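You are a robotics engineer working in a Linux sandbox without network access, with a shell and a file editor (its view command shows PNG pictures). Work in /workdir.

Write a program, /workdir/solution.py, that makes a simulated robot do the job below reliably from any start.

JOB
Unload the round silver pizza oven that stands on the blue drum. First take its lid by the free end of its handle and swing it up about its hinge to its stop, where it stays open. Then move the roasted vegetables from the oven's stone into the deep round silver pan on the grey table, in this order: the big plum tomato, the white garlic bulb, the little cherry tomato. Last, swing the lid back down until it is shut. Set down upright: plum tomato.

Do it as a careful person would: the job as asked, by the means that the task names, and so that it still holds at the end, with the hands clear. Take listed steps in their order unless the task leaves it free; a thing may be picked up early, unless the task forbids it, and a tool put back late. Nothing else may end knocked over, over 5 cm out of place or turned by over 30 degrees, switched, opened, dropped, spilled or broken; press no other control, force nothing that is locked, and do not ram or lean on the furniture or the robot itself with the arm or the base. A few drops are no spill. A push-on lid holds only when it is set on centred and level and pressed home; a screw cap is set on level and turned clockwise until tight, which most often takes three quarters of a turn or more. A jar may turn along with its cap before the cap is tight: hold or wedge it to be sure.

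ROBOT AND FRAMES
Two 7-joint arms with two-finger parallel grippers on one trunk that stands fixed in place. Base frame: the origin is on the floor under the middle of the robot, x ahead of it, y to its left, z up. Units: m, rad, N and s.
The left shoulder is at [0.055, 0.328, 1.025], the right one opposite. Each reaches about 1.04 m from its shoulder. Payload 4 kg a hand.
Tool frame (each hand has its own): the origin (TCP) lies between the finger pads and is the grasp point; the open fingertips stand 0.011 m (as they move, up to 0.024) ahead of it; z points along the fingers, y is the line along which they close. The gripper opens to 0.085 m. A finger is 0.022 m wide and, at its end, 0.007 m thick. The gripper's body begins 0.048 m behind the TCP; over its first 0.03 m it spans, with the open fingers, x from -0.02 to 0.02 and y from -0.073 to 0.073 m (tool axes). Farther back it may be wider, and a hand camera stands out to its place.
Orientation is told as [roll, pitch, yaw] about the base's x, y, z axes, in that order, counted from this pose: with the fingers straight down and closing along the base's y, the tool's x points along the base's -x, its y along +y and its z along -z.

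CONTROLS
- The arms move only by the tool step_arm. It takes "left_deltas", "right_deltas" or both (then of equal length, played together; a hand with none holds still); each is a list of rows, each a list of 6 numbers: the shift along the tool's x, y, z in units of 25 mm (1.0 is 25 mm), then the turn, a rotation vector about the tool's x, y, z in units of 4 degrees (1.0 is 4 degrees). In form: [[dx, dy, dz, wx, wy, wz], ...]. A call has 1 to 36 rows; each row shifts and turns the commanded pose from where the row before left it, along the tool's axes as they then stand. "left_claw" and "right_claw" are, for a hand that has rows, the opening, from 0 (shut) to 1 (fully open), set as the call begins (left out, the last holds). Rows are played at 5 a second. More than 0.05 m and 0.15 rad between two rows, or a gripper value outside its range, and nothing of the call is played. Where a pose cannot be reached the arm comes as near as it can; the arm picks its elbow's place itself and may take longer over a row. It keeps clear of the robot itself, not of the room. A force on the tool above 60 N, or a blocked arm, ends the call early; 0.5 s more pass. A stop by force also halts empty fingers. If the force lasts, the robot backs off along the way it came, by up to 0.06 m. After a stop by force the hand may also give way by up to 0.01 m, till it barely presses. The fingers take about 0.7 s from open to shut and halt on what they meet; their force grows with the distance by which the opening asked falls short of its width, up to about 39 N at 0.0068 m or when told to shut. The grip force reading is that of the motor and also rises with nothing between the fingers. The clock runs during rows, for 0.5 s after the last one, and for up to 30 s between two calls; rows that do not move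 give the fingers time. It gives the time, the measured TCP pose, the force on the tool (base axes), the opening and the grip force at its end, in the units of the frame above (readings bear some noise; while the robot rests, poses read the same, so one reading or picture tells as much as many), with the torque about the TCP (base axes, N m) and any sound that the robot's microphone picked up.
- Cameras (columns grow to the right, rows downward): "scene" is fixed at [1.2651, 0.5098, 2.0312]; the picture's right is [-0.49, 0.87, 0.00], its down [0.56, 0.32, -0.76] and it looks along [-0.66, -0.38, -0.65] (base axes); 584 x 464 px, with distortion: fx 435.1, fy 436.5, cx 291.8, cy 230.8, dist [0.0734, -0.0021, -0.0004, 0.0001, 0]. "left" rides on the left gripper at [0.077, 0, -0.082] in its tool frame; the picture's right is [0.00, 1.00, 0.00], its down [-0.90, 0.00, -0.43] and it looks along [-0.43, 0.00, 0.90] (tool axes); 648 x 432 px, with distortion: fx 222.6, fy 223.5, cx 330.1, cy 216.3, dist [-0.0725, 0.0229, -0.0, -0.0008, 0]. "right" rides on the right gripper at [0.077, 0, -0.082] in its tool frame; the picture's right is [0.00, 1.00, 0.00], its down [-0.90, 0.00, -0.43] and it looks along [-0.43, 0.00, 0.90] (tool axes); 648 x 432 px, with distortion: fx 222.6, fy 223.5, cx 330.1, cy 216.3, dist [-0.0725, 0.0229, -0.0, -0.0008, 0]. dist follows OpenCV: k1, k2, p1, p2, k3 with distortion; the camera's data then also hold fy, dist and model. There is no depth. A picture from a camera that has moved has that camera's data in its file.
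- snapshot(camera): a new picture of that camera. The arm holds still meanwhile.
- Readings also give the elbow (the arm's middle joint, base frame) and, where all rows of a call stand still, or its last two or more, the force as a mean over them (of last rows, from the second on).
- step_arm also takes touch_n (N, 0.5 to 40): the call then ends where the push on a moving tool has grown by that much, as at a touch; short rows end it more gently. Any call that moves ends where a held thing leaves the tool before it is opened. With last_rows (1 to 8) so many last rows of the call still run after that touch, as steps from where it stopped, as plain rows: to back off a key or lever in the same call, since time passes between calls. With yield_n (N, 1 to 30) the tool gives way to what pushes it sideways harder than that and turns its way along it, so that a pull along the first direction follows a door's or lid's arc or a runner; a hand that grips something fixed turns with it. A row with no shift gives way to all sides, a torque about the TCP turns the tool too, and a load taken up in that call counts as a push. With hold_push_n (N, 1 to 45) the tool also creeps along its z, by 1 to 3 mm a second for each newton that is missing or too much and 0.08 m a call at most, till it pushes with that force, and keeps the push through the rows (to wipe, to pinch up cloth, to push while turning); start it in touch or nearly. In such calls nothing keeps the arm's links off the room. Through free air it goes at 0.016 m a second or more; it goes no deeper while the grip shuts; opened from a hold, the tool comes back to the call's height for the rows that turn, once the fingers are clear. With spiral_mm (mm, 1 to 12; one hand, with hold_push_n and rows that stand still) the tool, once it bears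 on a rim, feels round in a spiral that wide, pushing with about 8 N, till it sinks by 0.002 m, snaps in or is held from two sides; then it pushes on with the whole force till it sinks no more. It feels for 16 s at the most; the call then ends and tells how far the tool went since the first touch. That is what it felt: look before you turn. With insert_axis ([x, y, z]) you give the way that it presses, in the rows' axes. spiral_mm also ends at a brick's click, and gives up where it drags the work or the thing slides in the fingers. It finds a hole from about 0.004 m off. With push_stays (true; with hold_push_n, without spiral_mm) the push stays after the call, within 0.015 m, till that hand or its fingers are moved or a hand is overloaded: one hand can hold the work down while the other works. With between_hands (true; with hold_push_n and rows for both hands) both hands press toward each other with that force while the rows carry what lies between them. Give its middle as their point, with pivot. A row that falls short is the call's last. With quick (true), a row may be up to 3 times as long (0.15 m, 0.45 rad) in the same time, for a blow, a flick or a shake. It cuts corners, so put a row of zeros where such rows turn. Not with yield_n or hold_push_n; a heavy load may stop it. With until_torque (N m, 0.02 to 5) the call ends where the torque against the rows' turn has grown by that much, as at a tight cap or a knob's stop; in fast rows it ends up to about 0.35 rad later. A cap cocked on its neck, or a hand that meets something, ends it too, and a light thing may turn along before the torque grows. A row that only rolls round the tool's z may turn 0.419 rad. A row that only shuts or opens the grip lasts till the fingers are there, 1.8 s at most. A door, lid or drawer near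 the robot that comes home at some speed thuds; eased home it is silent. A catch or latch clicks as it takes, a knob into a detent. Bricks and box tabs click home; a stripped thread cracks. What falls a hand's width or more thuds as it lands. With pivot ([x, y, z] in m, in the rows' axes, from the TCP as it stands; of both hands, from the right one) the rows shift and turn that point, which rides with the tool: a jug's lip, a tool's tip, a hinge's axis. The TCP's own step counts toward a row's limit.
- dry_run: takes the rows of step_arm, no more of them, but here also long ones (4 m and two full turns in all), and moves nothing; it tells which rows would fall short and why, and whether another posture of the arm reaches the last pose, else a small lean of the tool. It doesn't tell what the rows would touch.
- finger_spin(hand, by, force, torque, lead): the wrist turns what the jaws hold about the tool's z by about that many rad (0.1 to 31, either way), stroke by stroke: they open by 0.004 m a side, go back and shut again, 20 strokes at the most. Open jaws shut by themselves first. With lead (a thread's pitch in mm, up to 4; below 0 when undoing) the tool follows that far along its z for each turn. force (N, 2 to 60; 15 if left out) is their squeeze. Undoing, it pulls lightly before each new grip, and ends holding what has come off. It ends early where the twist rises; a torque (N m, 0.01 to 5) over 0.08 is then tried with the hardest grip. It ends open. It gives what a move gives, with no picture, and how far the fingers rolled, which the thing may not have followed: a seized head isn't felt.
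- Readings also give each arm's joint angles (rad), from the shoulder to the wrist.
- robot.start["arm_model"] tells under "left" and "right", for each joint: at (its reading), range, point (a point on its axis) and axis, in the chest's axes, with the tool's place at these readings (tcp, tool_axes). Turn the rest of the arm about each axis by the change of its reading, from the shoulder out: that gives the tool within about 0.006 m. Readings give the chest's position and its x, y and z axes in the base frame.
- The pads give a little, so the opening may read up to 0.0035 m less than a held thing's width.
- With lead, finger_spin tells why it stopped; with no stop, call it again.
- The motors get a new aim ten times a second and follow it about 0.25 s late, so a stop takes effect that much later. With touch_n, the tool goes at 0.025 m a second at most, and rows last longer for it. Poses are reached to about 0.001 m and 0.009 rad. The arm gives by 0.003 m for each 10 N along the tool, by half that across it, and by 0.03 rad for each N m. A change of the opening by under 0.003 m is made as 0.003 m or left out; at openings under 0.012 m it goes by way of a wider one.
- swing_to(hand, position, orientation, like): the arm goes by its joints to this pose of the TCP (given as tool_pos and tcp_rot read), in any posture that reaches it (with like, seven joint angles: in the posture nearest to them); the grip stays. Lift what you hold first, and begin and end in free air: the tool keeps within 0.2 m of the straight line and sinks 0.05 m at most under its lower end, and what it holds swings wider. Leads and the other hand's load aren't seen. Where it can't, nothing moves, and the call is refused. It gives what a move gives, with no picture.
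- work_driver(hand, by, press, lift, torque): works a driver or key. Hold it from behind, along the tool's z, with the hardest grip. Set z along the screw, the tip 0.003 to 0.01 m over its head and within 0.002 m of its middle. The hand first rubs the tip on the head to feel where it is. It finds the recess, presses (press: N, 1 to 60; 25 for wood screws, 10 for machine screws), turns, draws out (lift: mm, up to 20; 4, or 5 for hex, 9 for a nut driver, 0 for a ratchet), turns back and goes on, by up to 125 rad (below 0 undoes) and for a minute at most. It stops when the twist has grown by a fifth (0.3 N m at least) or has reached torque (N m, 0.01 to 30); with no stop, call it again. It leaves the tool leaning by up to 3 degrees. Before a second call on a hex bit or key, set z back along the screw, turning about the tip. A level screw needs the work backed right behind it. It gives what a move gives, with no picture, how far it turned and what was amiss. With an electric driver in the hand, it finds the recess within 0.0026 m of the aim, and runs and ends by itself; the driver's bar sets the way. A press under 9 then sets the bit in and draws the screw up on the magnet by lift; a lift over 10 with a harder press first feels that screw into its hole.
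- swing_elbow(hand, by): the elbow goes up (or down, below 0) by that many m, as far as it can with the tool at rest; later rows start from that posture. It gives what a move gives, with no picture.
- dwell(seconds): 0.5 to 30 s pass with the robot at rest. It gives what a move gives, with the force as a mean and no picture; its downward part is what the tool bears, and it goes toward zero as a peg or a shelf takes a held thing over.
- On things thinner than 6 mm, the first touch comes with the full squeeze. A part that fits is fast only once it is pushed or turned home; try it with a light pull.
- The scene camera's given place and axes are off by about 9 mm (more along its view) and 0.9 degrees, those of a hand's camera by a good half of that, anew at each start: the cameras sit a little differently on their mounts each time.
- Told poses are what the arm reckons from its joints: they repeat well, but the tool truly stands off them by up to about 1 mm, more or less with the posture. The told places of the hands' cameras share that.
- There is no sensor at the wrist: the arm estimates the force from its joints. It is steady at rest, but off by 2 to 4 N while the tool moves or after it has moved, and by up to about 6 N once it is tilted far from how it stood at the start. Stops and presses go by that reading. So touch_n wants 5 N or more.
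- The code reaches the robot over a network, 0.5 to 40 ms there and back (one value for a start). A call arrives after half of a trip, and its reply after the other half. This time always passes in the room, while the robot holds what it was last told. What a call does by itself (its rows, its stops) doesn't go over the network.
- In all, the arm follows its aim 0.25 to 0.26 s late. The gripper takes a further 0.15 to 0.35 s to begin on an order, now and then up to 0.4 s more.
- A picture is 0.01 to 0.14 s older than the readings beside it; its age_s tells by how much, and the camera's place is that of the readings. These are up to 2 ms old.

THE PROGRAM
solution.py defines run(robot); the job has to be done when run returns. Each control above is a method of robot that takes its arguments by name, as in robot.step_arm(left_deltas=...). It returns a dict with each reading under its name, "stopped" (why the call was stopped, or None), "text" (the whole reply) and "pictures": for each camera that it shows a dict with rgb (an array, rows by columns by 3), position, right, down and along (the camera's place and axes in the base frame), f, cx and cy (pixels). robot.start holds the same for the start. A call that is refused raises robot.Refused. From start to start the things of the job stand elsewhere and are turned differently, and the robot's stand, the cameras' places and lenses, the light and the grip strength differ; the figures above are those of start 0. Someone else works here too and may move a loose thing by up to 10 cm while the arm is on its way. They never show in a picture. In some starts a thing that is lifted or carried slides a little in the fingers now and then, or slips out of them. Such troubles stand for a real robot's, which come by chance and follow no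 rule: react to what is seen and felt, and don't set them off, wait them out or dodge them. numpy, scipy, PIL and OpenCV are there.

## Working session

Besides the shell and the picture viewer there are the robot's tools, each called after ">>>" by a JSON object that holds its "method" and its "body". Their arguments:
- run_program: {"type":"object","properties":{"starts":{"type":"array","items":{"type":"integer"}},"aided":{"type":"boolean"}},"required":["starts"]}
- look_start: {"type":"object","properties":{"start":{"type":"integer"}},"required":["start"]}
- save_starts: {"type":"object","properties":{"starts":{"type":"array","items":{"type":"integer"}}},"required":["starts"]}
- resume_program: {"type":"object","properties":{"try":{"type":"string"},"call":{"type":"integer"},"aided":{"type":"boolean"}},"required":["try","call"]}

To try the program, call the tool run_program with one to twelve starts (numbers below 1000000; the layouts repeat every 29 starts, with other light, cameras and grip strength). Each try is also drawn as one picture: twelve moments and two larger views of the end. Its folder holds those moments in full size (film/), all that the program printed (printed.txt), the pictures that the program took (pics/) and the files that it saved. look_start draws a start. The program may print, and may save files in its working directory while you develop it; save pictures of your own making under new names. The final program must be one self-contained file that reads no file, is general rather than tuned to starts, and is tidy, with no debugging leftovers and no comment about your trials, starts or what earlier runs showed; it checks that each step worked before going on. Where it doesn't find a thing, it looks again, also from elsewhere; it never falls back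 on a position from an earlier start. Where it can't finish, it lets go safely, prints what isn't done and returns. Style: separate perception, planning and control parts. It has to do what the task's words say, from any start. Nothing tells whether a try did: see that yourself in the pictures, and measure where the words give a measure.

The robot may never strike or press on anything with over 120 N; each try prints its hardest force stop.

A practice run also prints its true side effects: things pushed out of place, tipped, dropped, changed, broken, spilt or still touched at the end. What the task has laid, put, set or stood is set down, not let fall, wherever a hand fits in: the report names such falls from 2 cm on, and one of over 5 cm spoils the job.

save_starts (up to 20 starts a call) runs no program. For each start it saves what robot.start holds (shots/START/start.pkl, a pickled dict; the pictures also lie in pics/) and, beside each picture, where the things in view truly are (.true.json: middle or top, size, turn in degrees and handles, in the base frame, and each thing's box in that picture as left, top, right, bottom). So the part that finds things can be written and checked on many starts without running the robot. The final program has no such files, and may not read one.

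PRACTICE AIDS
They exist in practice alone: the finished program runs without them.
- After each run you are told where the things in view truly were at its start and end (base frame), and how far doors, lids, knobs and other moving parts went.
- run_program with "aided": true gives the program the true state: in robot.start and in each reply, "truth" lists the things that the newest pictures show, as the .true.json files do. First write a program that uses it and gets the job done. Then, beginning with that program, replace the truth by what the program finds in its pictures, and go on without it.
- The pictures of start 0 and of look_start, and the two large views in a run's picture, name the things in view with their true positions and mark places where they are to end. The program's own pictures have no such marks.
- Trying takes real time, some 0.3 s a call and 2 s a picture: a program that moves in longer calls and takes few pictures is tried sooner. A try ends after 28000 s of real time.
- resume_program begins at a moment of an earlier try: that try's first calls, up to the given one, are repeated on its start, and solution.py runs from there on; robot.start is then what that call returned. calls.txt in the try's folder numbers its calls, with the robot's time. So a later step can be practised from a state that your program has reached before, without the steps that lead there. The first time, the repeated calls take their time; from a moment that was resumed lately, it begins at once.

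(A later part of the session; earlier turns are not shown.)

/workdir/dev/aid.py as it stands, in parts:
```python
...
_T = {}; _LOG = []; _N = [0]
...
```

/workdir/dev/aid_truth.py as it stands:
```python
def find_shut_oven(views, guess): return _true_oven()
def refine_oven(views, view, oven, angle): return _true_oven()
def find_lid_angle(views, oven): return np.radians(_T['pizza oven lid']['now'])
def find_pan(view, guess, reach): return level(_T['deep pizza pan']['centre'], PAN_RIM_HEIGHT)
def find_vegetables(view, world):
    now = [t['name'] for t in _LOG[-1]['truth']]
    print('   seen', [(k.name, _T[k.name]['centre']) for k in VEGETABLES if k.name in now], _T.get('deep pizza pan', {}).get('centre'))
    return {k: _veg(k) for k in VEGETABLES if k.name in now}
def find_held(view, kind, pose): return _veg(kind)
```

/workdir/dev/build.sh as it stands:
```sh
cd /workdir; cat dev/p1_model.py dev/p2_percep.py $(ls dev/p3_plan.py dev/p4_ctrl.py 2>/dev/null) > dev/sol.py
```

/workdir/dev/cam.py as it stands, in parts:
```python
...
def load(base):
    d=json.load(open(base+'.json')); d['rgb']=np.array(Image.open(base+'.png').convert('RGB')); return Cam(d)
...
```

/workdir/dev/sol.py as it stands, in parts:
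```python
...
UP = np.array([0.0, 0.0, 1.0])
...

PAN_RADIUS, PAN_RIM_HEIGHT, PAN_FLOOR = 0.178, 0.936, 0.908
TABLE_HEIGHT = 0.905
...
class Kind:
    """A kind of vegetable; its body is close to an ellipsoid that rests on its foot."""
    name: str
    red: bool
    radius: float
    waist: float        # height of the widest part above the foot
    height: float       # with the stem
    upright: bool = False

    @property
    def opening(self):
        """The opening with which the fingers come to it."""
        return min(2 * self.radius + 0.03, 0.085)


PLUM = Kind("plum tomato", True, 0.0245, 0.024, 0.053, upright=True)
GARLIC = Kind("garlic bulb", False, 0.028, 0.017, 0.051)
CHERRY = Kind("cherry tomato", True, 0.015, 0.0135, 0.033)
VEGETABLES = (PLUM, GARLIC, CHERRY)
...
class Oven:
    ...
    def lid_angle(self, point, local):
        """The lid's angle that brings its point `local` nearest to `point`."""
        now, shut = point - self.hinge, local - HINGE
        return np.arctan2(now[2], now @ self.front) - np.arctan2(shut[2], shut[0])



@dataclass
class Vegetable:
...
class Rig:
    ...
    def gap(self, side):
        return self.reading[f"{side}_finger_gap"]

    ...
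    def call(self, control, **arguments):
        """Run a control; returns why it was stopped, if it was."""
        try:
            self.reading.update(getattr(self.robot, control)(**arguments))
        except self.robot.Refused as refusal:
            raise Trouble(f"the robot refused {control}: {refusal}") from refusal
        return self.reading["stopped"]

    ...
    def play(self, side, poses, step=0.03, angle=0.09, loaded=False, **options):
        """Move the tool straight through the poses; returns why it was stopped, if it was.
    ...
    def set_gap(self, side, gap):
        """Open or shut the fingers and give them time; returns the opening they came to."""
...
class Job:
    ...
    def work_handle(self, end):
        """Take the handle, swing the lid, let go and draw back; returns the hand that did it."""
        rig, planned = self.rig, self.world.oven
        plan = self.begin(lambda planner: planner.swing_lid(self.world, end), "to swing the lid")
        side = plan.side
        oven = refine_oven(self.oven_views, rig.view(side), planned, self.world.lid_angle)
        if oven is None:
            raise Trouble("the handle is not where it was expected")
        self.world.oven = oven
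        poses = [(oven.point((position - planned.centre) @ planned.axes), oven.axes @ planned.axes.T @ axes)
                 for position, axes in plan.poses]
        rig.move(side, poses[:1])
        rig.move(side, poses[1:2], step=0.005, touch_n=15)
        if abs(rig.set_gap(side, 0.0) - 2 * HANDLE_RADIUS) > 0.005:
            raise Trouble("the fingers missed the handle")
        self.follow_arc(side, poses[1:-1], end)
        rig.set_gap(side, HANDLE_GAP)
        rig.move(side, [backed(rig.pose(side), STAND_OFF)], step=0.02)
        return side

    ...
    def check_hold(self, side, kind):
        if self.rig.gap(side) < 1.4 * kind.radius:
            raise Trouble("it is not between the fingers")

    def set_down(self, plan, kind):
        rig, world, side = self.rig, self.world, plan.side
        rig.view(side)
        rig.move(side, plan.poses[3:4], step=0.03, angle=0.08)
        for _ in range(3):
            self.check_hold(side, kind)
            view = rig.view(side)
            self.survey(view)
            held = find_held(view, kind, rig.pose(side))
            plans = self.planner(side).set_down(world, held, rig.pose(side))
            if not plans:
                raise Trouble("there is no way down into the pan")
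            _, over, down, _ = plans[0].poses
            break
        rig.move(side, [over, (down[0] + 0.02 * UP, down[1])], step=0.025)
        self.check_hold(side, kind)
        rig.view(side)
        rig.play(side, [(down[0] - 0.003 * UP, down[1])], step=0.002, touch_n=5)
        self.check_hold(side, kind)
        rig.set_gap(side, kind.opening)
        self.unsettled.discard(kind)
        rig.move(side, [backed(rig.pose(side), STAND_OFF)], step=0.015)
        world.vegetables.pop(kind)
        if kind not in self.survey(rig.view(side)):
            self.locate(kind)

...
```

```bash
cd /workdir; python3 - <<'E'
import re
p=open('dev/p1_model.py').read()
p=p.replace("PAN_FLOOR = 0.178, 0.936, 0.908","PAN_FLOOR = 0.178, 0.936, 0.909")
p=p.replace("""    height: float       # with the stem
""","""    height: float       # with the stem
    grip: float         # the opening to ask for: it holds, and does not bruise
""")
p=p.replace('0.0245, 0.024, 0.053, upright=True)','0.0245, 0.024, 0.053, 0.041, upright=True)')
p=p.replace('0.028, 0.017, 0.051)','0.028, 0.017, 0.051, 0.046)')
p=p.replace('0.015, 0.0135, 0.033)','0.015, 0.0135, 0.033, 0.0265)')
p=p.replace("np.arctan2(shut[2], shut[0])\n\n\n\n","np.arctan2(shut[2], shut[0])\n\n\n")
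open('dev/p1_model.py','w').write(p)
c=open('dev/p4_ctrl.py').read()
c=c.replace("""        rig.set_gap(side, 0.0)
        self.check_hold(side, kind)""","""        rig.set_gap(side, kind.grip)
        rig.call("dwell", seconds=0.5)
        self.check_hold(side, kind)""")
c=c.replace("""        if self.rig.gap(side) < 1.4 * kind.radius:
""","""        if self.rig.reading[f"{side}_grasp_force"] < 1.0:
""")
c=c.replace("""        rig.play(side, [(down[0] - 0.003 * UP, down[1])], step=0.002, touch_n=5)
""","""        rig.play(side, [(down[0] + 0.0005 * UP, down[1])], step=0.003, touch_n=5)
""")
open('dev/p4_ctrl.py','w').write(c)
a=open('dev/aid_truth.py').read()
a=a.replace("[(k.name, _T[k.name]['centre']) for k","[(k.name, _T[k.name]['centre'], _T[k.name].get('size')) for k")
open('dev/aid_truth.py','w').write(a)
E
sh dev/build.sh; cat dev/sol.py dev/aid.py dev/aid_truth.py > solution.py; python3 - <<'E'
import pickle
L=pickle.load(open('/workdir/runs/007_start0/views.pkl','rb'))
for t in L[5]['truth']: print(t)
print({k:v for k,v in L[5].items() if k not in('truth',)})
E
```

```text
{'name': 'pizza oven lid', 'centre': [0.798, -0.417, 1.366], 'handles': [[0.726, -0.101, 1.549]], 'moves': 'turns', 'axis': [0.8, 0.6, 0.0], 'pivot': [0.829, -0.463, 1.073], 'now': 57.8, 'shut_open': [0.0, 58.0]}
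{'name': 'plum tomato', 'centre': [0.743, -0.101, 1.068], 'corners': [[0.765, -0.093, 1.07], [0.738, -0.078, 1.073], [0.721, -0.109, 1.07], [0.748, -0.124, 1.073]], 'top_z': 1.096}
{'name': 'deep pizza pan', 'centre': [0.672, 0.21, 0.92], 'size': [0.36, 0.351, 0.031], 'yaw': -145.0, 'tilt': 0, 'foot_top_z': [0.905, 0.936]}
{'name': 'garlic bulb', 'centre': [0.713, -0.242, 1.07], 'size': [0.056, 0.056, 0.051], 'yaw': 54.0, 'tilt': 0, 'foot_top_z': [1.044, 1.095]}
{'name': 'oven igniter key', 'centre': [0.463, -0.138, 1.026], 'handles': [[0.459, -0.137, 1.026]], 'moves': 'slides', 'axis': [0.88, -0.47, 0.0], 'now': -0.0, 'shut_open': [0.0, 0.003]}
{'name': 'yeast jar', 'centre': [1.102, -0.118, 1.115], 'size': [0.092, 0.09, 0.131], 'yaw': -30.0, 'tilt': 0, 'foot_top_z': [1.05, 1.181]}
{'name': 'black padded pouch', 'centre': [1.069, 0.031, 1.067], 'corners': [[1.108, 0.08, 1.069], [1.071, 0.094, 1.06], [1.028, -0.023, 1.061], [1.066, -0.037, 1.058]], 'top_z': 1.096}
{'name': 'annatto jar', 'centre': [1.102, -0.118, 1.246], 'size': [0.092, 0.09, 0.131], 'yaw': -120.0, 'tilt': 0, 'foot_top_z': [1.181, 1.312]}
{'stopped': None, 'text': 'taken', 'time': 85.4, 'left_tool_pos': [-0.0552, 0.6782, 1.1884], 'left_tcp_rot': [-0.206, 0.356, -0.656], 'left_contact_force': [1.5, 0.5, -0.9], 'left_wrist_torque': [-0.09, 0.34, -0.01], 'left_finger_gap': 0.0852, 'left_grasp_force': 0.1, 'left_joint angles': [-1.232, 0.042, 0.344, 1.443, 0.391, 1.604, -0.923], 'left_elbow': [0.061, 0.351, 1.445], 'right_tool_pos': [0.7009, -0.1289, 1.1393], 'right_tcp_rot': [0.0, 0.615, -2.567], 'right_contact_force': [-3.9, -2.5, 0.5], 'right_wrist_torque': [0.11, -0.38, 0.05], 'right_finger_gap': 0.0792, 'right_grasp_force': 0.0, 'right_joint angles': [-0.065, 0.51, -0.499, 1.124, 0.103, 0.962, 0.234], 'right_elbow':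 [0.2619, -0.349, 1.3929], 'chest position': [-0.0002, -0.0001, 1.0249], 'chest axes': [[1.0, 0.0, 0.0], [0.0, 1.0, 0.0], [0.0, 0.0, 1.0]], 'left_mean force': [1.45, 0.52, -0.89], 'right_mean force': [-3.92, -2.47, 0.51], "left joints allow a turn about the tool's z of": [6.283, -0.349], 'taken': '', "right joints allow a turn about the tool's z of": [3.665, -3.316], 'picture': {'position': array([ 0.7151, -0.1195,  1.25  ]), 'right': array([ 0.5442, -0.839 ,  0.0009]), 'down': array([-0.827 , -0.5365, -0.1682]), 'along': array([ 0.1416,  0.0907, -0.9858]), 'f': 222.6, 'cx': 330.1, 'cy': 216.3, 'fy': 223.5, 'dist': array([-0.0725,  0.0229, -0.    , -0.0008,  0.    ]), 'model': 'radial', 'age_s': 0.035}, 'camera': 'right', 'mount': array([ 0.00294558,  0.00422146,  0.00678241, -0.0006145 , -0.00713331,
        0.00437465]), 'stack': ['_logged', 'raw_view', 'view', 'pick_up', 'deliver', 'run', 'run', '<module>', '_run_code', '_run_module_as_main'], 'n': 50}
```

>>> {"method": "run_program", "body": {"starts": [0,3,9,26,1,7], "aided": true}}

```text
start 0: the program ran to its end; ended at 227 s after 136 calls; force stops 0; side effects: none; picture: runs/015_start0/film.png
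truly, at the start (base frame, m): pizza oven lid middle [0.665, -0.239, 1.183], turned to -0.0 degrees (shut 0.0, open 58.0); deep pizza pan middle [0.672, 0.21, 0.92], turned -145.0 degrees; oven thermometer needle middle [0.453, -0.126, 0.928], turned to 13.0 degrees (shut 0.0, open 250.0); slicer carriage middle [0.684, 0.514, 1.09], slid to 0.0 (shut 0.0, open 0.13); oven gas knob middle [0.582, -0.611, 0.949], turned to -0.0 degrees (shut 0.0, open 180.0); slicer gauge plate middle [0.63, 0.633, 1.069], slid to 0.0 (shut 0.0, open 0.008); slicer food pusher middle [0.714, 0.583, 1.102], slid to -0.0 (shut 0.0, open 0.15); crumpled paper towel middle [0.665, -0.518, 0.872], its own corners [[0.614, -0.485, 0.869], [0.607, -0.536, 0.869], [0.715, -0.552, 0.869], [0.723, -0.501, 0.868]], 99% lying open; slicer thickness knob middle [0.615, 0.693, 1.011], turned to 0.0 degrees (shut 0.0, open 180.0)
truly, at the end (base frame, m): pizza oven lid middle [0.665, -0.239, 1.183], turned to -0.0 degrees (shut 0.0, open 58.0); plum tomato middle [0.637, 0.202, 0.933]; deep pizza pan middle [0.672, 0.21, 0.92], turned -145.0 degrees; garlic bulb middle [0.715, 0.128, 0.935], turned 84.0 degrees; cherry tomato middle [0.617, 0.129, 0.923], turned 172.0 degrees; extractor pull cord middle [-0.26, -0.61, 1.412], slid to -0.0 (shut 0.0, open 0.012)
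truly, parts that move: pizza oven lid turns from 0 (shut) to 58 (open) degrees: -0 at the start, -0 to 58 on the way, -0 at the end; oven thermometer needle turns from 0 (shut) to 250 (open) degrees: 13 at the start, 13 to 13 on the way, 13 at the end; slicer carriage slides from 0 (shut) to 130 (open) mm: 0 at the start, 0 to 0 on the way, 0 at the end; oven gas knob turns from 0 (shut) to 180 (open) degrees: -0 at the start, -0 to -0 on the way, -0 at the end; slicer gauge plate slides from 0 (shut) to 8 (open) mm: 0 at the start, 0 to 0 on the way, 0 at the end; slicer food pusher slides from 0 (shut) to 150 (open) mm: -0 at the start, -0 to -0 on the way, -0 at the end; slicer thickness knob turns from 0 (shut) to 180 (open) degrees: 0 at the start, 0 to 0 on the way, 0 at the end; oven igniter key slides from 0 (shut) to 3 (open) mm: -0 at the start, -0 to -0 on the way, -0 at the end
 [ 0.667 -0.022  1.476] lag [ 0.041 -1.154  1.576] F [-1.9 -1.1  0.6] gap 0.0264 38.6 t 189.9  
112 step_arm right 4  p [0.644 0.009 1.428] lag [-0.163 -0.861  1.556] F [-3.   0.7  1.8] gap 0.0264 38.8 t 191.2  
113 step_arm right 4  p [0.624 0.036 1.377] lag [ 0.236 -0.753  2.282] F [-1.9  1.8 -0.4] gap 0.0264 38.9 t 192.5  
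114 step_arm right 4  p [0.607 0.058 1.322] lag [ 0.543 -0.803  2.678] F [-4.4  1.2  2.3] gap 0.0264 38.8 t 193.8  
115 step_arm right 4  p [0.593 0.076 1.265] lag [ 0.427 -0.742  2.901] F [-4.4  0.5  0.4] gap 0.0264 38.0 t 195.1  
116 step_arm right 4  p [0.583 0.089 1.205] lag [ 0.442 -0.458  3.626] F [-2.2  1.8  0.1] gap 0.0264 38.9 t 196.4  
117 step_arm right 4  p [0.576 0.097 1.144] lag [0.582 0.214 4.658] F [-1.9  1.8 -0.2] gap 0.0264 39.2 t 197.7  
118 step_arm right 4  p [0.574 0.101 1.083] lag [0.515 0.486 5.014] F [-5.4 -1.2 -1.4] gap 0.0264 39.3 t 199.0  
119 step_arm right 3  p [0.574 0.1   1.037] lag [0.429 1.075 4.987] F [-5.8 -1.  -1.9] gap 0.0264 38.4 t 200.1  
120 step_arm right 2  p [0.574 0.099 1.035] lag [0.316 1.128 3.488] F [-4.6 -0.9 -0.6] gap 0.0264 38.4 t 201.0  
121 step_arm right 2  p [0.574 0.099 1.032] lag [0.223 0.986 3.493] F [-5.2  1.  -2. ] gap 0.0264 39.1 t 201.9  
122 step_arm right 2  p [0.574 0.099 1.03 ] lag [0.393 1.142 3.297] F [-4.1  0.8 -1.7] gap 0.0264 38.2 t 202.8  
123 step_arm right 2  p [0.574 0.099 1.028] lag [0.417 1.077 1.804] F [-4.6  0.9 -0.4] gap 0.0264 39.0 t 203.7  
124 step_arm right 2  p [0.574 0.099 1.028] lag [ 0.551  0.999 -1.188] F [-5.9  1.6  0.9] gap 0.0264 38.4 t 204.6  
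125 step_arm right 2  p [0.574 0.099 1.028] lag [ 0.572  0.842 -4.186] F [-6.1  1.1  1.8] gap 0.0264 39.1 t 205.5  
126 step_arm right 2  p [0.574 0.099 1.028] lag [ 0.594  0.662 -7.182] F [-6.9  0.4  4.8] gap 0.0264 39.1 t 206.4  
127 step_arm right 2  p [0.575 0.099 1.028] lag [  0.453   0.452 -10.08 ] F [-5.7  1.5  8.8] gap 0.0264 38.7 t 207.3  
128 step_arm right 3  p [0.575 0.099 1.028] lag [ 0.   0.  -0.1] F [-4.4  2.3  0.8] gap 0.0264 39.2 t 208.4  
129 step_arm right 3 0.7764705882352941 p [0.575 0.097 1.027] lag [-0.1  2.1  0.9] F [-1.9 -3.2  1.2] gap 0.066 0.0 t 210.1  
130 step_arm right 5  p [0.5   0.091 1.068] lag [ 0.46   0.503 -0.294] F [-1.3 -2.8  0.1] gap 0.066 0.1 t 211.8  
131 snap right ['swing_lid', 'run', 'run']
132 swing right dev 0.01 t 215.7 
133 swing right dev 0.064 t 218.5 
134 swing right dev 0.018 t 221.7 
135 swing right dev 0.009 t 224.2 
136 swing right dev 0.02 t 226.7

start 3: the program crashed; ended at 129 s after 66 calls; force stops 0; side effects: none; picture: runs/015_start3/film.png
truly, at the start (base frame, m): pizza oven lid middle [0.835, 0.139, 1.183], turned to -0.0 degrees (shut 0.0, open 58.0); deep pizza pan middle [0.897, -0.252, 0.92], turned 139.0 degrees; round kitchen scale middle [0.398, -0.388, 1.07], turned 90.0 degrees; tall oregano tin middle [0.382, -0.238, 1.104], turned 110.0 degrees; shortening tub middle [0.365, 0.295, 1.168], turned 60.0 degrees; potato straws bag middle [0.433, -0.537, 1.061]; black padded pouch middle [0.431, -0.131, 1.067]; plastic tag middle [0.559, -0.377, 0.909], turned 65.0 degrees; white coffee thermos middle [0.321, -0.138, 1.175], turned 170.0 degrees; blue bag roll middle [0.305, -0.551, 1.079], turned 91.0 degrees; thermos cap middle [0.318, -0.152, 1.296], turned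 170.0 degrees; yeast jar middle [0.398, 0.018, 1.115], turned 150.0 degrees; annatto jar middle [0.398, 0.018, 1.246], turned 60.0 degrees; slicer carriage middle [0.816, -0.614, 1.09], slid to 0.0 (shut 0.0, open 0.13)
truly, at the end (base frame, m): pizza oven lid middle [0.835, 0.139, 1.183], turned to -0.0 degrees (shut 0.0, open 58.0); deep pizza pan middle [0.897, -0.252, 0.92], turned 139.0 degrees; shortening tub middle [0.365, 0.295, 1.168], turned 60.0 degrees; oven igniter key middle [1.037, 0.038, 1.026], slid to -0.0 (shut 0.0, open 0.003); plastic tag middle [0.559, -0.377, 0.909], turned 65.0 degrees; slicer carriage middle [0.816, -0.614, 1.09], slid to 0.0 (shut 0.0, open 0.13)
truly, parts that move: pizza oven lid turns from 0 (shut) to 58 (open) degrees: -0 at the start, -0 to 0.1 on the way, -0 at the end; slicer carriage slides from 0 (shut) to 130 (open) mm: 0 at the start, 0 to 0 on the way, 0 at the end; oven igniter key slides from 0 (shut) to 3 (open) mm: -0 at the start, -0 to -0 on the way, -0 at the end
); the commanded pose is now the measured one 
Trying the lid again: the lid does not move on
50 step_arm right 3 1.0 p [ 0.925 -0.199  1.027] lag [ 0.1 -0.6 -0.1] F [0.4 0.  0.7] gap 0.0852 0.0 t 104.4  
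51 step_arm right 5  p [ 0.886 -0.234  1.056] lag [-0.043  0.748 -0.321] F [ 1.4  0.7 -0.9] gap 0.0852 0.1 t 105.9  
52 snap left ['lid_angle_seen', 'swing_lid', 'run']
53 snap right ['lid_angle_seen', 'swing_lid', 'run']
54 swing right dev 0.01 t 110.4 
55 step_arm right 3 0.7764705882352941 p [ 0.87  -0.251  1.067] lag [ 16.757  16.848 -10.321] F [-0.2  0.4 -0.8] gap 0.066 0.0 t 112.0  
PLAN to swing the lid right 0.82 0.59 z [ 0.652  0.599 -0.465] 3.4s
56 snap right ['work_handle', 'swing_lid', 'run']
57 step_arm right 1  p [ 0.87  -0.251  1.066] lag [-0.065 -0.267 -0.072] F [-0.2  0.5 -0.7] gap 0.066 0.1 t 112.7  
58 step_arm right 17  p [ 0.925 -0.2    1.026] lag [0.024 0.181 0.314] F [-0.3 -0.1 -0.5] gap 0.066 0.1 t 116.7  
59 step_arm right 3 0.0 p [ 0.925 -0.2    1.027] lag [-0.176  0.081  0.214] F [0.4 1.1 1.1] gap 0.0264 27.2 t 118.4  
61 step_arm right 4  p [ 0.925 -0.2    1.027] lag [ 0.777 -1.184 61.311] F [-1.2  0.4  0.2] gap 0.0264 26.5 t 121.3 stopped in row 4 (right hand): the arm was blocked (hand on something outside); the commanded pose is now the measured one 
62 step_arm right 11  p [ 0.925 -0.2    1.027] lag [ 0.677 -1.084 60.511] F [-2.5  0.3 -2.4] gap 0.0264 27.2 t 124.5 stopped in row 11 (right hand): the arm was blocked (hand on something outside); the commanded pose is now the measured one 
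Trying the lid again: the lid does not move on
63 step_arm right 3 1.0 p [ 0.925 -0.2    1.027] lag [0.4 0.2 0.5] F [0.3 1.3 0.1] gap 0.0852 0.1 t 127.7  
64 step_arm right 4  p [ 0.885 -0.235  1.055] lag [-0.044 -0.49  -0.538] F [0.8 0.3 0.1] gap 0.0852 0.0 t 129.0  
65 snap left ['lid_angle_seen', 'swing_lid', 'run']
66 snap right ['lid_angle_seen', 'swing_lid', 'run']
Traceback (most recent call last):
  File "solution.py", line 1466, in run
    Job(robot).run()
    ~~~~~~~~~~~~~~^^
  File "solution.py", line 1456, in run
    self.swing_lid(LID_STOP)
    ~~~~~~~~~~~~~~^^^^^^^^^^
  File "solution.py", line 1300, in swing_lid
    raise Trouble("the lid does not go to its end")
<run_path>.Trouble: the lid does not go to its end

start 9: the program ran to its end; ended at 254 s after 152 calls; force stops 0; side effects: none; picture: runs/015_start9/film.png
truly, at the start (base frame, m): pizza oven lid middle [0.852, -0.053, 1.183], turned to -0.0 degrees (shut 0.0, open 58.0); deep pizza pan middle [0.586, 0.258, 0.92], turned -131.0 degrees; slicer carriage middle [0.333, 0.493, 1.09], slid to 0.0 (shut 0.0, open 0.13); slicer food pusher middle [0.304, 0.564, 1.102], slid to -0.0 (shut 0.0, open 0.15); slicer gauge plate middle [0.211, 0.54, 1.069], slid to 0.0 (shut 0.0, open 0.008); deli slicer frame middle [0.261, 0.596, 1.069], turned -45.0 degrees; oven igniter key middle [0.637, -0.124, 1.026], slid to -0.0 (shut 0.0, open 0.003); oven thermometer needle middle [0.621, -0.122, 0.928], turned to 13.0 degrees (shut 0.0, open 250.0); plastic tag middle [0.545, 0.644, 0.909], turned -70.0 degrees
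truly, at the end (base frame, m): pizza oven lid middle [0.852, -0.053, 1.183], turned to -0.0 degrees (shut 0.0, open 58.0); plum tomato middle [0.589, 0.261, 0.933]; deep pizza pan middle [0.586, 0.258, 0.92], turned -131.0 degrees; garlic bulb middle [0.567, 0.163, 0.935], turned 148.0 degrees; cherry tomato middle [0.497, 0.289, 0.923], turned -130.0 degrees; slicer thickness knob middle [0.157, 0.572, 1.011], turned to 0.0 degrees (shut 0.0, open 180.0); slicer gauge plate middle [0.211, 0.54, 1.069], slid to 0.0 (shut 0.0, open 0.008); deli slicer frame middle [0.261, 0.596, 1.069], turned -45.0 degrees
truly, parts that move: pizza oven lid turns from 0 (shut) to 58 (open) degrees: -0 at the start, -0 to 58 on the way, -0 at the end; slicer carriage slides from 0 (shut) to 130 (open) mm: 0 at the start, 0 to 0 on the way, 0 at the end; slicer food pusher slides from 0 (shut) to 150 (open) mm: -0 at the start, -0 to -0 on the way, -0 at the end; slicer gauge plate slides from 0 (shut) to 8 (open) mm: 0 at the start, 0 to 0 on the way, 0 at the end; oven igniter key slides from 0 (shut) to 3 (open) mm: -0 at the start, -0 to -0 on the way, -0 at the end; oven thermometer needle turns from 0 (shut) to 250 (open) degrees: 13 at the start, 13 to 13 on the way, 13 at the end; oven gas knob turns from 0 (shut) to 180 (open) degrees: -0 at the start, -0 to -0 on the way, -0 at the end; slicer thickness knob turns from 0 (shut) to 180 (open) degrees: 0 at the start, 0 to 0 on the way, 0 at the end
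step_arm right 4  p [0.552 0.124 1.084] lag [-4.621 -0.789  3.51 ] F [ 7.   2.6 -0.8] gap 0.0267 40.5 t 227.2  
130 step_arm right 3  p [0.554 0.124 1.046] lag [-6.025 -0.572 -4.523] F [9.8 2.3 1.3] gap 0.0267 39.5 t 228.2  
131 step_arm right 2  p [0.554 0.124 1.046] lag [-5.168 -0.456 -7.393] F [7.4 2.2 6. ] gap 0.0267 39.1 t 229.2  
132 step_arm right 2  p [0.554 0.124 1.046] lag [ -4.55   -0.384 -10.373] F [5.5 0.2 8.2] gap 0.0267 39.8 t 230.1  
133 step_arm right 2  p [0.554 0.124 1.046] lag [ -4.157  -0.308 -13.063] F [ 3.4 -1.3 11.8] gap 0.0267 40.3 t 231.0  
134 step_arm right 2  p [0.553 0.124 1.046] lag [ -3.852  -0.237 -15.655] F [ 3.  -1.7 14.9] gap 0.0267 39.7 t 231.9  
135 step_arm right 2  p [0.553 0.124 1.045] lag [ -3.532  -0.268 -18.447] F [ 3.4 -1.8 18.5] gap 0.0267 40.0 t 232.8  
136 step_arm right 2  p [0.553 0.124 1.045] lag [ -3.198  -0.301 -21.138] F [ 3.  -3.1 21.6] gap 0.0267 39.8 t 233.7  
137 step_arm right 2  p [0.553 0.124 1.045] lag [ -2.635  -0.247 -23.826] F [ 1.4 -3.5 24. ] gap 0.0267 40.5 t 234.6  
138 step_arm right 2  p [0.553 0.124 1.044] lag [ -2.171  -0.284 -26.315] F [ 0.9 -3.5 26.6] gap 0.0267 39.9 t 235.5  
139 step_arm right 2  p [0.553 0.124 1.044] lag [ -2.092  -0.223 -29.301] F [ 0.7 -3.6 30.3] gap 0.0267 39.9 t 236.4  
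140 step_arm right 2  p [0.553 0.124 1.044] lag [ -1.699  -0.164 -31.987] F [-1.  -2.9 34.1] gap 0.0267 39.3 t 237.3  
141 step_arm right 2  p [0.553 0.124 1.044] lag [ -1.191  -0.508 -34.671] F [-2.7 -5.5 36.7] gap 0.0267 39.9 t 238.2  
142 step_arm right 2  p [0.553 0.124 1.039] lag [ -1.184  -0.35  -33.053] F [-2.6 -6.2 36. ] gap 0.0267 39.9 t 239.1  
143 step_arm right 2  p [0.553 0.124 1.037] lag [ -1.162  -0.378 -34.133] F [-3.2 -7.  36.5] gap 0.0267 39.7 t 240.0  
144 step_arm right 2  p [0.554 0.123 1.033] lag [ -1.25   -0.41  -33.212] F [-0.6 -4.9 35.8] gap 0.0267 39.8 t 240.9  
145 step_arm right 2  p [0.554 0.123 1.031] lag [ -0.964  -0.421 -33.887] F [-2.9 -7.3 37.6] gap 0.0267 40.6 t 241.8  
146 step_arm right 9  p [0.554 0.123 1.03 ] lag [-0.1  0.   1.3] F [ 0.1 -4.3  1.9] gap 0.0267 39.5 t 244.1  
147 step_arm right 3 0.7764705882352941 p [0.555 0.124 1.031] lag [-1.5 -0.7 -0.4] F [ 3.4 -3.3  0.3] gap 0.0664 0.1 t 245.8  
148 step_arm right 5  p [0.473 0.138 1.047] lag [ 0.145  0.562 -0.282] F [ 3.  -2.7 -0.6] gap 0.0664 0.0 t 247.3  
149 snap right ['swing_lid', 'run', 'run']
150 swing right dev 0.03 t 250.4 
151 swing right dev 0.017 t 252.8 
152 swing right dev 0.002 t 254.3

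start 26: the program ran to its end; ended at 236 s after 142 calls; force stops 0; side effects: none; picture: runs/015_start26/film.png
truly, at the start (base frame, m): pizza oven lid middle [0.336, -0.675, 1.183], turned to -0.0 degrees (shut 0.0, open 58.0); deep pizza pan middle [0.636, -0.359, 0.92], turned 65.0 degrees; oven gas knob middle [0.015, -0.879, 0.949], turned to -0.0 degrees (shut 0.0, open 180.0); crumpled paper towel middle [0.139, -0.872, 0.872], its own corners [[0.127, -0.813, 0.869], [0.086, -0.843, 0.869], [0.151, -0.932, 0.869], [0.192, -0.901, 0.868]], 99% lying open
truly, at the end (base frame, m): pizza oven lid middle [0.336, -0.675, 1.183], turned to -0.0 degrees (shut 0.0, open 58.0); plum tomato middle [0.649, -0.329, 0.933]; deep pizza pan middle [0.636, -0.359, 0.92], turned 65.0 degrees; garlic bulb middle [0.576, -0.395, 0.935], turned 59.0 degrees; cherry tomato middle [0.685, -0.43, 0.923], turned 56.0 degrees; oven gas knob middle [0.015, -0.879, 0.949], turned to -0.0 degrees (shut 0.0, open 180.0)
truly, parts that move: pizza oven lid turns from 0 (shut) to 58 (open) degrees: -0 at the start, -0 to 58 on the way, -0 at the end; oven gas knob turns from 0 (shut) to 180 (open) degrees: -0 at the start, -0 to -0 on the way, -0 at the end; oven igniter key slides from 0 (shut) to 3 (open) mm: -0 at the start, -0 to -0 on the way, -0 at the end; slicer carriage slides from 0 (shut) to 130 (open) mm: 0 at the start, 0 to 0 on the way, 0 at the end; oven thermometer needle turns from 0 (shut) to 250 (open) degrees: 13 at the start, 13 to 13 on the way, 13 at the end; slicer food pusher slides from 0 (shut) to 150 (open) mm: -0 at the start, -0 to -0 on the way, -0 at the end; slicer gauge plate slides from 0 (shut) to 8 (open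) mm: 0 at the start, 0 to 0 on the way, 0 at the end
g [-1.768 -0.431  2.076] F [2.8 2.  1. ] gap 0.0265 22.5 t 201.9  
119 step_arm right 4  p [ 0.498 -0.486  1.428] lag [-1.502  0.251  1.556] F [3.5 2.4 0.9] gap 0.0265 22.7 t 203.2  
120 step_arm right 4  p [ 0.502 -0.452  1.377] lag [-1.23   0.292  1.882] F [4.4 1.7 1.2] gap 0.0265 23.3 t 204.5  
121 step_arm right 4  p [ 0.506 -0.425  1.323] lag [-0.8    0.452  1.878] F [1.  1.2 2.2] gap 0.0265 22.6 t 205.8  
122 step_arm right 4  p [ 0.509 -0.403  1.267] lag [-0.853  0.845  0.598] F [ 0.8 -0.9 -2.6] gap 0.0265 23.1 t 207.9  
123 step_arm right 4  p [ 0.511 -0.386  1.209] lag [-0.621  0.64   0.223] F [-0.1 -2.3 -0.1] gap 0.0265 22.6 t 209.2  
124 step_arm right 4  p [ 0.512 -0.375  1.149] lag [-0.227  0.669  0.155] F [-1.8 -2.4  0. ] gap 0.0265 22.3 t 210.5  
125 step_arm right 4  p [ 0.513 -0.37   1.087] lag [-0.787  0.422  0.511] F [-2.9 -3.1 -1. ] gap 0.0265 22.9 t 211.8  
126 step_arm right 3  p [ 0.513 -0.371  1.041] lag [-0.374  0.305  0.883] F [-2.3 -3.4 -1.4] gap 0.0265 22.9 t 212.9  
127 step_arm right 2  p [ 0.513 -0.371  1.038] lag [-0.397  0.444  0.488] F [-1.1 -2.  -1.3] gap 0.0265 23.5 t 213.8  
128 step_arm right 2  p [ 0.513 -0.371  1.035] lag [-0.421  0.369  1.193] F [-2.  -2.3 -1. ] gap 0.0265 22.6 t 214.8  
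129 step_arm right 2  p [ 0.513 -0.371  1.032] lag [-0.348  0.278  0.999] F [-0.9 -3.9 -1.3] gap 0.0265 23.0 t 215.7  
130 step_arm right 2  p [ 0.513 -0.372  1.029] lag [-0.477  0.473  0.706] F [-0.5 -4.4 -1.8] gap 0.0265 23.0 t 216.6  
131 step_arm right 2  p [ 0.513 -0.372  1.028] lag [-0.608  0.153 -0.686] F [-3.2 -3.6 -0.9] gap 0.0265 23.1 t 217.5  
132 step_arm right 2  p [ 0.513 -0.372  1.027] lag [-0.641 -0.081 -3.576] F [-3.6 -3.7 -0.7] gap 0.0265 23.0 t 218.4  
133 step_arm right 2  p [ 0.513 -0.372  1.027] lag [-0.785 -0.24  -6.465] F [-3.6 -1.8  5.1] gap 0.0265 22.7 t 219.3  
134 step_arm right 2  p [ 0.513 -0.372  1.027] lag [-0.822 -0.504 -9.453] F [-4.2 -2.2 10.9] gap 0.0265 23.0 t 220.2  
135 step_arm right 3  p [ 0.513 -0.372  1.027] lag [-0.1 -0.1  0. ] F [-3.7 -2.8 -0.1] gap 0.0265 22.8 t 221.4  
136 step_arm right 3 0.7764705882352941 p [ 0.513 -0.372  1.026] lag [0.  0.1 1.4] F [-0.3  0.2  0.2] gap 0.066 0.0 t 224.2  
137 step_arm right 5  p [ 0.471 -0.313  1.072] lag [-1.128 -0.729 -1.685] F [ 0.9  0.9 -0.3] gap 0.066 0.0 t 225.8  
138 snap right ['swing_lid', 'run', 'run']
139 swing right dev 0.065 t 228.1 
140 swing right dev 0.05 t 230.6 
141 swing right dev 0.008 t 233.2 
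142 swing right dev 0.005 t 235.8

start 1: the program ran to its end; ended at 275 s after 153 calls; force stops 0; side effects: none; picture: runs/015_start1/film.png
truly, at the start (base frame, m): pizza oven lid middle [0.615, -0.189, 1.183], turned to -0.0 degrees (shut 0.0, open 58.0); deep pizza pan middle [0.646, 0.255, 0.92], turned -176.0 degrees; oven gas knob middle [0.532, -0.561, 0.949], turned to -0.0 degrees (shut 0.0, open 180.0); crumpled paper towel middle [0.615, -0.468, 0.872], its own corners [[0.564, -0.435, 0.869], [0.557, -0.486, 0.869], [0.665, -0.502, 0.869], [0.673, -0.451, 0.868]], 99% lying open; slicer carriage middle [0.634, 0.564, 1.09], slid to 0.0 (shut 0.0, open 0.13); slicer gauge plate middle [0.58, 0.683, 1.069], slid to 0.0 (shut 0.0, open 0.008); slicer food pusher middle [0.664, 0.633, 1.102], slid to -0.0 (shut 0.0, open 0.15)
truly, at the end (base frame, m): pizza oven lid middle [0.615, -0.189, 1.183], turned to -0.0 degrees (shut 0.0, open 58.0); plum tomato middle [0.633, 0.233, 0.933]; deep pizza pan middle [0.646, 0.255, 0.92], turned -176.0 degrees; garlic bulb middle [0.548, 0.26, 0.935], turned -105.0 degrees; cherry tomato middle [0.671, 0.328, 0.923], turned 53.0 degrees
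truly, parts that move: pizza oven lid turns from 0 (shut) to 58 (open) degrees: -0 at the start, -0 to 58 on the way, -0 at the end; oven gas knob turns from 0 (shut) to 180 (open) degrees: -0 at the start, -0 to -0 on the way, -0 at the end; slicer carriage slides from 0 (shut) to 130 (open) mm: 0 at the start, 0 to 0 on the way, 0 at the end; slicer gauge plate slides from 0 (shut) to 8 (open) mm: 0 at the start, 0 to 0 on the way, 0 at the end; slicer food pusher slides from 0 (shut) to 150 (open) mm: -0 at the start, -0 to -0 on the way, -0 at the end; oven igniter key slides from 0 (shut) to 3 (open) mm: -0 at the start, -0 to -0 on the way, -0 at the end; oven thermometer needle turns from 0 (shut) to 250 (open) degrees: 13 at the start, 13 to 13 on the way, 13 at the end; extractor pull cord slides from 0 (shut) to 12 (open) mm: -0 at the start, -0 to -0 on the way, -0 at the end
558 0.109 1.322] lag [-0.657 -1.803  2.378] F [2.7 2.7 1.1] gap 0.0265 29.5 t 233.1  
127 step_arm right 4  p [0.544 0.127 1.265] lag [-0.765 -1.744  2.598] F [1.  0.9 0.8] gap 0.0265 29.6 t 234.4  
128 step_arm right 4  p [0.534 0.14  1.206] lag [-0.751 -1.26   2.823] F [ 1.   1.3 -0.7] gap 0.0265 29.7 t 235.8  
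129 step_arm right 4  p [0.528 0.148 1.147] lag [-1.01  -0.988  1.755] F [1.  0.9 2. ] gap 0.0265 29.6 t 237.1  
130 step_arm right 4  p [0.525 0.152 1.086] lag [-0.977 -0.916  1.511] F [-1.2  0.7 -0.6] gap 0.0265 30.6 t 238.4  
131 step_arm right 3  p [0.525 0.151 1.039] lag [-0.602 -0.614  2.783] F [-1.4  0.2 -2.2] gap 0.0265 29.5 t 239.6  
132 step_arm right 2  p [0.525 0.151 1.039] lag [-0.504 -0.744  0.088] F [-3.3 -1.6 -0.8] gap 0.0265 29.6 t 240.5  
133 step_arm right 2  p [0.525 0.151 1.034] lag [-0.698 -0.585  1.393] F [-2.4 -1.3 -0.9] gap 0.0265 29.7 t 241.4  
134 step_arm right 2  p [0.526 0.151 1.032] lag [-0.682 -0.639  1.299] F [-1.4 -1.2 -1. ] gap 0.0265 29.9 t 242.4  
135 step_arm right 2  p [0.526 0.151 1.028] lag [-0.657 -0.604  1.806] F [-1.4 -0.2 -0.1] gap 0.0265 30.3 t 243.3  
136 step_arm right 2  p [0.526 0.15  1.026] lag [-0.624 -0.581  0.614] F [-1.4 -1.   1.5] gap 0.0265 29.7 t 244.2  
137 step_arm right 2  p [0.526 0.15  1.026] lag [-0.481 -0.771 -2.376] F [-1.4 -1.3  2.1] gap 0.0265 29.8 t 245.2  
138 step_arm right 2  p [0.526 0.15  1.026] lag [-0.33  -0.972 -5.366] F [-1.8 -0.5  2.3] gap 0.0265 29.9 t 246.1  
139 step_arm right 2  p [0.526 0.15  1.026] lag [-0.269 -1.284 -8.254] F [-2.  -0.6  4.7] gap 0.0265 30.0 t 247.0  
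140 step_arm right 2  p [0.526 0.15  1.026] lag [ -0.1    -1.509 -11.241] F [-2.8 -2.2  7.5] gap 0.0265 29.6 t 248.0  
141 step_arm right 2  p [0.526 0.15  1.026] lag [  0.078  -1.746 -14.226] F [-1.3 -0.7 10.2] gap 0.0265 29.4 t 248.9  
142 step_arm right 4  p [0.526 0.151 1.026] lag [-0.1 -0.1  0. ] F [-0.8 -0.5  1.5] gap 0.0265 29.9 t 250.2  
143 step_arm right 3 0.7764705882352941 p [0.526 0.152 1.026] lag [ 0.2 -1.4 -0.3] F [-0.5 -0.7  1.4] gap 0.0659 0.0 t 252.0  
144 step_arm right 5  p [0.45  0.137 1.065] lag [ 0.399  0.457 -0.599] F [-0.5  0.6 -0.5] gap 0.0659 0.1 t 253.5  
145 snap right ['swing_lid', 'run', 'run']
146 swing right dev 0.011 t 258.1 
147 swing right dev 0.184 t 261.2 
148 swing right dev 0.241 t 263.8 
149 swing right dev 0.048 t 265.3 
150 swing right dev 0.004 t 267.7 
151 swing right dev 0.02 t 269.3 
152 swing right dev 0.019 t 272.4 
153 swing right dev 0.027 t 274.8

start 7: the program ran to its end; ended at 229 s after 140 calls; force stops 0; side effects: none; picture: runs/015_start7/film.png
truly, at the start (base frame, m): pizza oven lid middle [0.615, -0.289, 1.183], turned to -0.0 degrees (shut 0.0, open 58.0); deep pizza pan middle [0.575, 0.131, 0.92], turned 92.0 degrees; slicer carriage middle [0.634, 0.464, 1.09], slid to 0.0 (shut 0.0, open 0.13); slicer gauge plate middle [0.58, 0.583, 1.069], slid to 0.0 (shut 0.0, open 0.008); oven gas knob middle [0.532, -0.661, 0.949], turned to -0.0 degrees (shut 0.0, open 180.0); slicer thickness knob middle [0.565, 0.643, 1.011], turned to 0.0 degrees (shut 0.0, open 180.0); crumpled paper towel middle [0.615, -0.568, 0.872], its own corners [[0.564, -0.535, 0.869], [0.557, -0.586, 0.869], [0.665, -0.602, 0.869], [0.673, -0.551, 0.868]], 99% lying open; deli slicer frame middle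 [0.656, 0.587, 1.069], turned -90.0 degrees
truly, at the end (base frame, m): pizza oven lid middle [0.615, -0.289, 1.183], turned to -0.0 degrees (shut 0.0, open 58.0); plum tomato middle [0.575, 0.131, 0.933]; deep pizza pan middle [0.575, 0.131, 0.92], turned 92.0 degrees; garlic bulb middle [0.513, 0.054, 0.935], turned 177.0 degrees; cherry tomato middle [0.506, 0.184, 0.923], turned 155.0 degrees; slicer carriage middle [0.634, 0.464, 1.09], slid to 0.0 (shut 0.0, open 0.13); extractor pull cord middle [-0.31, -0.66, 1.412], slid to -0.0 (shut 0.0, open 0.012)
truly, parts that move: pizza oven lid turns from 0 (shut) to 58 (open) degrees: -0 at the start, -0 to 58 on the way, -0 at the end; slicer carriage slides from 0 (shut) to 130 (open) mm: 0 at the start, 0 to 0 on the way, 0 at the end; slicer gauge plate slides from 0 (shut) to 8 (open) mm: 0 at the start, 0 to 0 on the way, 0 at the end; oven gas knob turns from 0 (shut) to 180 (open) degrees: -0 at the start, -0 to -0 on the way, -0 at the end; slicer thickness knob turns from 0 (shut) to 180 (open) degrees: 0 at the start, 0 to 0 on the way, 0 at the end; oven igniter key slides from 0 (shut) to 3 (open) mm: -0 at the start, -0 to -0 on the way, -0 at the end; oven thermometer needle turns from 0 (shut) to 250 (open) degrees: 13 at the start, 13 to 13 on the way, 13 at the end; slicer food pusher slides from 0 (shut) to 150 (open) mm: -0 at the start, -0 to -0 on the way, -0 at the end
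p_arm right 4  p [ 0.596 -0.041  1.428] lag [-1.463 -1.161  1.656] F [2.5 1.3 0.5] gap 0.0262 37.7 t 196.8  
117 step_arm right 4  p [ 0.576 -0.014  1.377] lag [-1.364 -1.053  2.282] F [2.  0.6 0.8] gap 0.0262 37.5 t 198.1  
118 step_arm right 4  p [0.559 0.008 1.323] lag [-1.857 -0.603  1.778] F [2.4 0.9 1. ] gap 0.0262 37.4 t 199.4  
119 step_arm right 4  p [0.545 0.026 1.265] lag [-1.765 -0.344  2.798] F [ 0.3 -0.7 -0.2] gap 0.0262 37.6 t 200.7  
120 step_arm right 4  p [0.536 0.039 1.206] lag [-2.151  0.14   2.723] F [ 2.3  1.3 -0.1] gap 0.0262 37.6 t 202.0  
121 step_arm right 4  p [0.529 0.047 1.145] lag [-2.31   0.412  3.355] F [ 0.6  0.5 -0.8] gap 0.0262 37.5 t 203.3  
122 step_arm right 4  p [0.527 0.051 1.085] lag [-2.477  0.584  3.211] F [ 0.6 -1.5 -1.1] gap 0.0262 37.4 t 204.6  
123 step_arm right 3  p [0.527 0.05  1.038] lag [-2.502  0.886  3.683] F [-1.2 -2.5 -0.7] gap 0.0262 37.6 t 205.7  
124 step_arm right 2  p [0.527 0.049 1.036] lag [-2.504  1.156  2.388] F [-1.2 -3.2 -0.2] gap 0.0262 37.8 t 206.6  
125 step_arm right 2  p [0.527 0.049 1.034] lag [-2.598  1.015  2.093] F [-1.8 -3.2 -0.3] gap 0.0262 37.4 t 207.5  
126 step_arm right 2  p [0.527 0.049 1.03 ] lag [-2.382  1.061  2.899] F [-0.5 -1.8 -0.3] gap 0.0262 38.0 t 208.4  
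127 step_arm right 2  p [0.528 0.049 1.028] lag [-2.557  0.896  2.006] F [-0.5 -2.2  0.1] gap 0.0262 38.6 t 209.3  
128 step_arm right 2  p [0.528 0.049 1.026] lag [-2.624  1.119  1.214] F [-1.5 -2.7  2.3] gap 0.0262 37.8 t 210.2  
129 step_arm right 2  p [0.528 0.049 1.026] lag [-2.481  0.929 -1.776] F [-2.3 -2.5  2.7] gap 0.0262 37.4 t 211.1  
130 step_arm right 2  p [0.528 0.049 1.026] lag [-2.33   0.728 -4.766] F [-2.5 -3.4  4.1] gap 0.0262 37.5 t 212.0  
131 step_arm right 2  p [0.528 0.049 1.026] lag [-2.169  0.516 -7.754] F [-3.2 -4.   7.6] gap 0.0262 37.5 t 212.9  
132 step_arm right 2  p [0.528 0.049 1.026] lag [ -2.019   0.26  -10.74 ] F [-5.4 -4.8 12.1] gap 0.0262 37.5 t 213.8  
133 step_arm right 3  p [0.528 0.049 1.026] lag [-0.1  0.   0. ] F [-4.8 -2.4  2.5] gap 0.0262 38.0 t 214.9  
134 step_arm right 3 0.7764705882352941 p [0.528 0.049 1.026] lag [-0.1  0.   0.1] F [ 0.5 -1.2  0.9] gap 0.0661 0.1 t 217.5  
135 step_arm right 5  p [0.464 0.042 1.078] lag [-2.019  0.03   0.322] F [ 2.7 -0.5  0.2] gap 0.0661 0.1 t 219.0  
136 snap right ['swing_lid', 'run', 'run']
137 swing right dev 0.056 t 221.7 
138 swing right dev 0.005 t 224.5 
139 swing right dev 0.017 t 226.4 
140 swing right dev 0.009 t 229.2
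```

```bash
cd /workdir; ls runs | tail -8; sed -n 1,50p runs/015_start3/printed.txt | cut -c1-260
```

```text
013_start0
014_start0
015_start0
015_start1
015_start26
015_start3
015_start7
015_start9
1 step_arm right 5  p [ 0.482 -0.337  1.198] lag [ 0.37   0.645 -0.434] F [0.4 1.5 0.5] gap 0.0852 0.0 t 6.8  
2 swing right dev 0.045 t 9.6 
3 swing right dev 0.019 t 12.5 
4 swing right dev 0.004 t 15.3 
5 step_arm right 3 1.0 p [ 0.645 -0.339  1.319] lag [-162.73     2.845 -120.934] F [-0.1  0.9 -2.8] gap 0.0852 0.1 t 16.4  
PLAN to have a look right 1.41 1.0 z [ 0.736  0.368 -0.568] 0.6s
6 snap right ['look_at', 'locate_oven', 'run']
7 step_arm left 5  p [0.491 0.45  1.187] lag [0.232 0.242 0.196] F [-0.2  0.7  1. ] gap 0.0852 0.0 t 21.6  
8 swing left dev 0.01 t 24.0 
9 swing left dev 0.016 t 26.1 
10 swing left dev 0.068 t 28.6 
11 swing left dev 0.013 t 31.2 
12 swing left dev 0.007 t 33.9 
13 swing left dev 0.003 t 36.4 
14 swing left dev 0.002 t 39.0 
15 swing right dev 0.008 t 43.0 
16 step_arm right 3 0.7764705882352941 p [ 0.868 -0.251  1.063] lag [-385.33   -85.155  134.966] F [-0.1  1.5 -1.9] gap 0.0665 0.1 t 44.6  
PLAN to swing the lid right 0.88 0.56 z [ 0.673  0.604 -0.427] 5.9s
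17 snap right ['work_handle', 'swing_lid', 'run']
18 step_arm right 1  p [ 0.868 -0.252  1.064] lag [ 0.126  0.668 -0.45 ] F [ 1.3  1.5 -0.8] gap 0.0665 0.0 t 45.4  
19 step_arm right 18  p [ 0.925 -0.199  1.026] lag [-0.476 -1.119  0.414] F [-0.2 -1.7 -2.3] gap 0.0665 0.1 t 49.5  
20 step_arm right 3 0.0 p [ 0.926 -0.199  1.026] lag [-0.876 -0.819  0.714] F [-0.9 -0.9 -0.3] gap 0.0264 26.6 t 51.6  
22 step_arm right 4  p [ 0.926 -0.199  1.026] lag [-0.023 -2.184 61.811] F [-0.5  1.5 -0.1] gap 0.0268 26.6 t 54.5 stopped in row 4 (right hand): the arm was blocked (hand on something outside); the commanded pose is now the measured one 
23 step_arm right 11  p [ 0.926 -0.199  1.026] lag [-0.023 -2.184 61.911] F [-1.4  1.3 -1.5] gap 0.0268 27.3 t 57.8 stopped in row 11 (right hand): the arm was blocked (hand on something outside); the commanded pose is now the measured one 
Trying the lid again: the lid does not move on
24 step_arm right 3 1.0 p [ 0.926 -0.199  1.026] lag [ 0.2 -0.2  0. ] F [-0.4  1.7 -1. ] gap 0.0852 0.1 t 59.7  
25 step_arm right 5  p [ 0.884 -0.234  1.052] lag [-0.125  0.335 -0.207] F [-0.6 -0.4 -0.3] gap 0.0852 0.1 t 61.2  
26 snap left ['lid_angle_seen', 'swing_lid', 'run']
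27 snap right ['lid_angle_seen', 'swing_lid', 'run']
28 swing right dev 0.012 t 66.3 
29 step_arm right 3 0.7764705882352941 p [ 0.872 -0.25   1.07 ] lag [ 12.175  16.535 -18.307] F [-1.4  1.6 -2.1] gap 0.066 0.0 t 67.8  
PLAN to swing the lid right 0.8 0.62 z [ 0.627  0.593 -0.504] 3.3s
30 snap right ['work_handle', 'swing_lid', 'run']
31 step_arm right 1  p [ 0.871 -0.251  1.07 ] lag [ 0.501  0.238 -0.024] F [ 0.1  0.5 -1.3] gap 0.066 0.0 t 68.6  
32 step_arm right 18  p [ 0.924 -0.2    1.027] lag [ 0.824 -0.119 -0.086] F [ 0.  -1.7  0.1] gap 0.066 0.0 t 72.8  
33 step_arm right 3 0.0 p [ 0.924 -0.2    1.027] lag [ 0.424 -0.319 -0.186] F [1.6 0.3 0.6] gap 0.0264 26.8 t 74.5  
35 step_arm right 4  p [ 0.924 -0.2    1.027] lag [ 1.477 -1.584 60.911] F [-0.8  1.7  0. ] gap 0.0264 26.5 t 77.4 stopped in row 4 (right hand): the arm was blocked (hand on something outside); the commanded pose is now the measured one 
36 step_arm right 11  p [ 0.924 -0.199  1.027] lag [ 1.377 -1.684 60.911] F [-3.8  0.1 -0.4] gap 0.0268 26.3 t 80.6 stopped in row 11 (right hand): the arm was blocked (hand on something outside); the commanded pose is now the measured one 
Trying the lid again: the lid does not move on
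37 step_arm right 3 1.0 p [ 0.924 -0.199  1.027] lag [ 0.  -0.2  0.4] F [-0.1  0.3  0.1] gap 0.0848 0.0 t 82.7  
38 step_arm right 5  p [ 0.886 -0.233  1.058] lag [-0.073 -0.482 -1.473] F [ 1.1 -0.1 -1.3] gap 0.0848 0.1 t 84.3  
39 snap left ['lid_angle_seen', 'swing_lid', 'run']
40 snap right ['lid_angle_seen', 'swing_lid', 'run']
41 swing right dev 0.011 t 88.3 
42 step_arm right 3 0.7764705882352941 p [ 0.87  -0.251  1.069] lag [ 15.427  16.718 -12.273] F [ 0.9  2.4 -0.1] gap 0.066 0.0 t 89.9  
PLAN to swing the lid right 0.76 0.62 z [ 0.635  0.596 -0.491] 3.1s
43 snap right ['work_handle', 'swing_lid', 'run']
44 step_arm right 1  p [ 0.871 -0.25   1.068] lag [-0.489 -0.341  0.488] F [-0.3  1.6 -0.4] gap 0.066 0.0 t 90.7  
45 step_arm right 17  p [ 0.925 -0.199  1.026] lag [-0.476 -0.519  0.814] F [-0.8  0.6  1. ] gap 0.066 0.1 t 94.6  
46 step_arm right 3 0.0 p [ 0.925 -0.2    1.026] lag [-0.476 -0.119  0.314] F [0.3 0.3 1. ] gap 0.0264 26.5 t 96.5  
```

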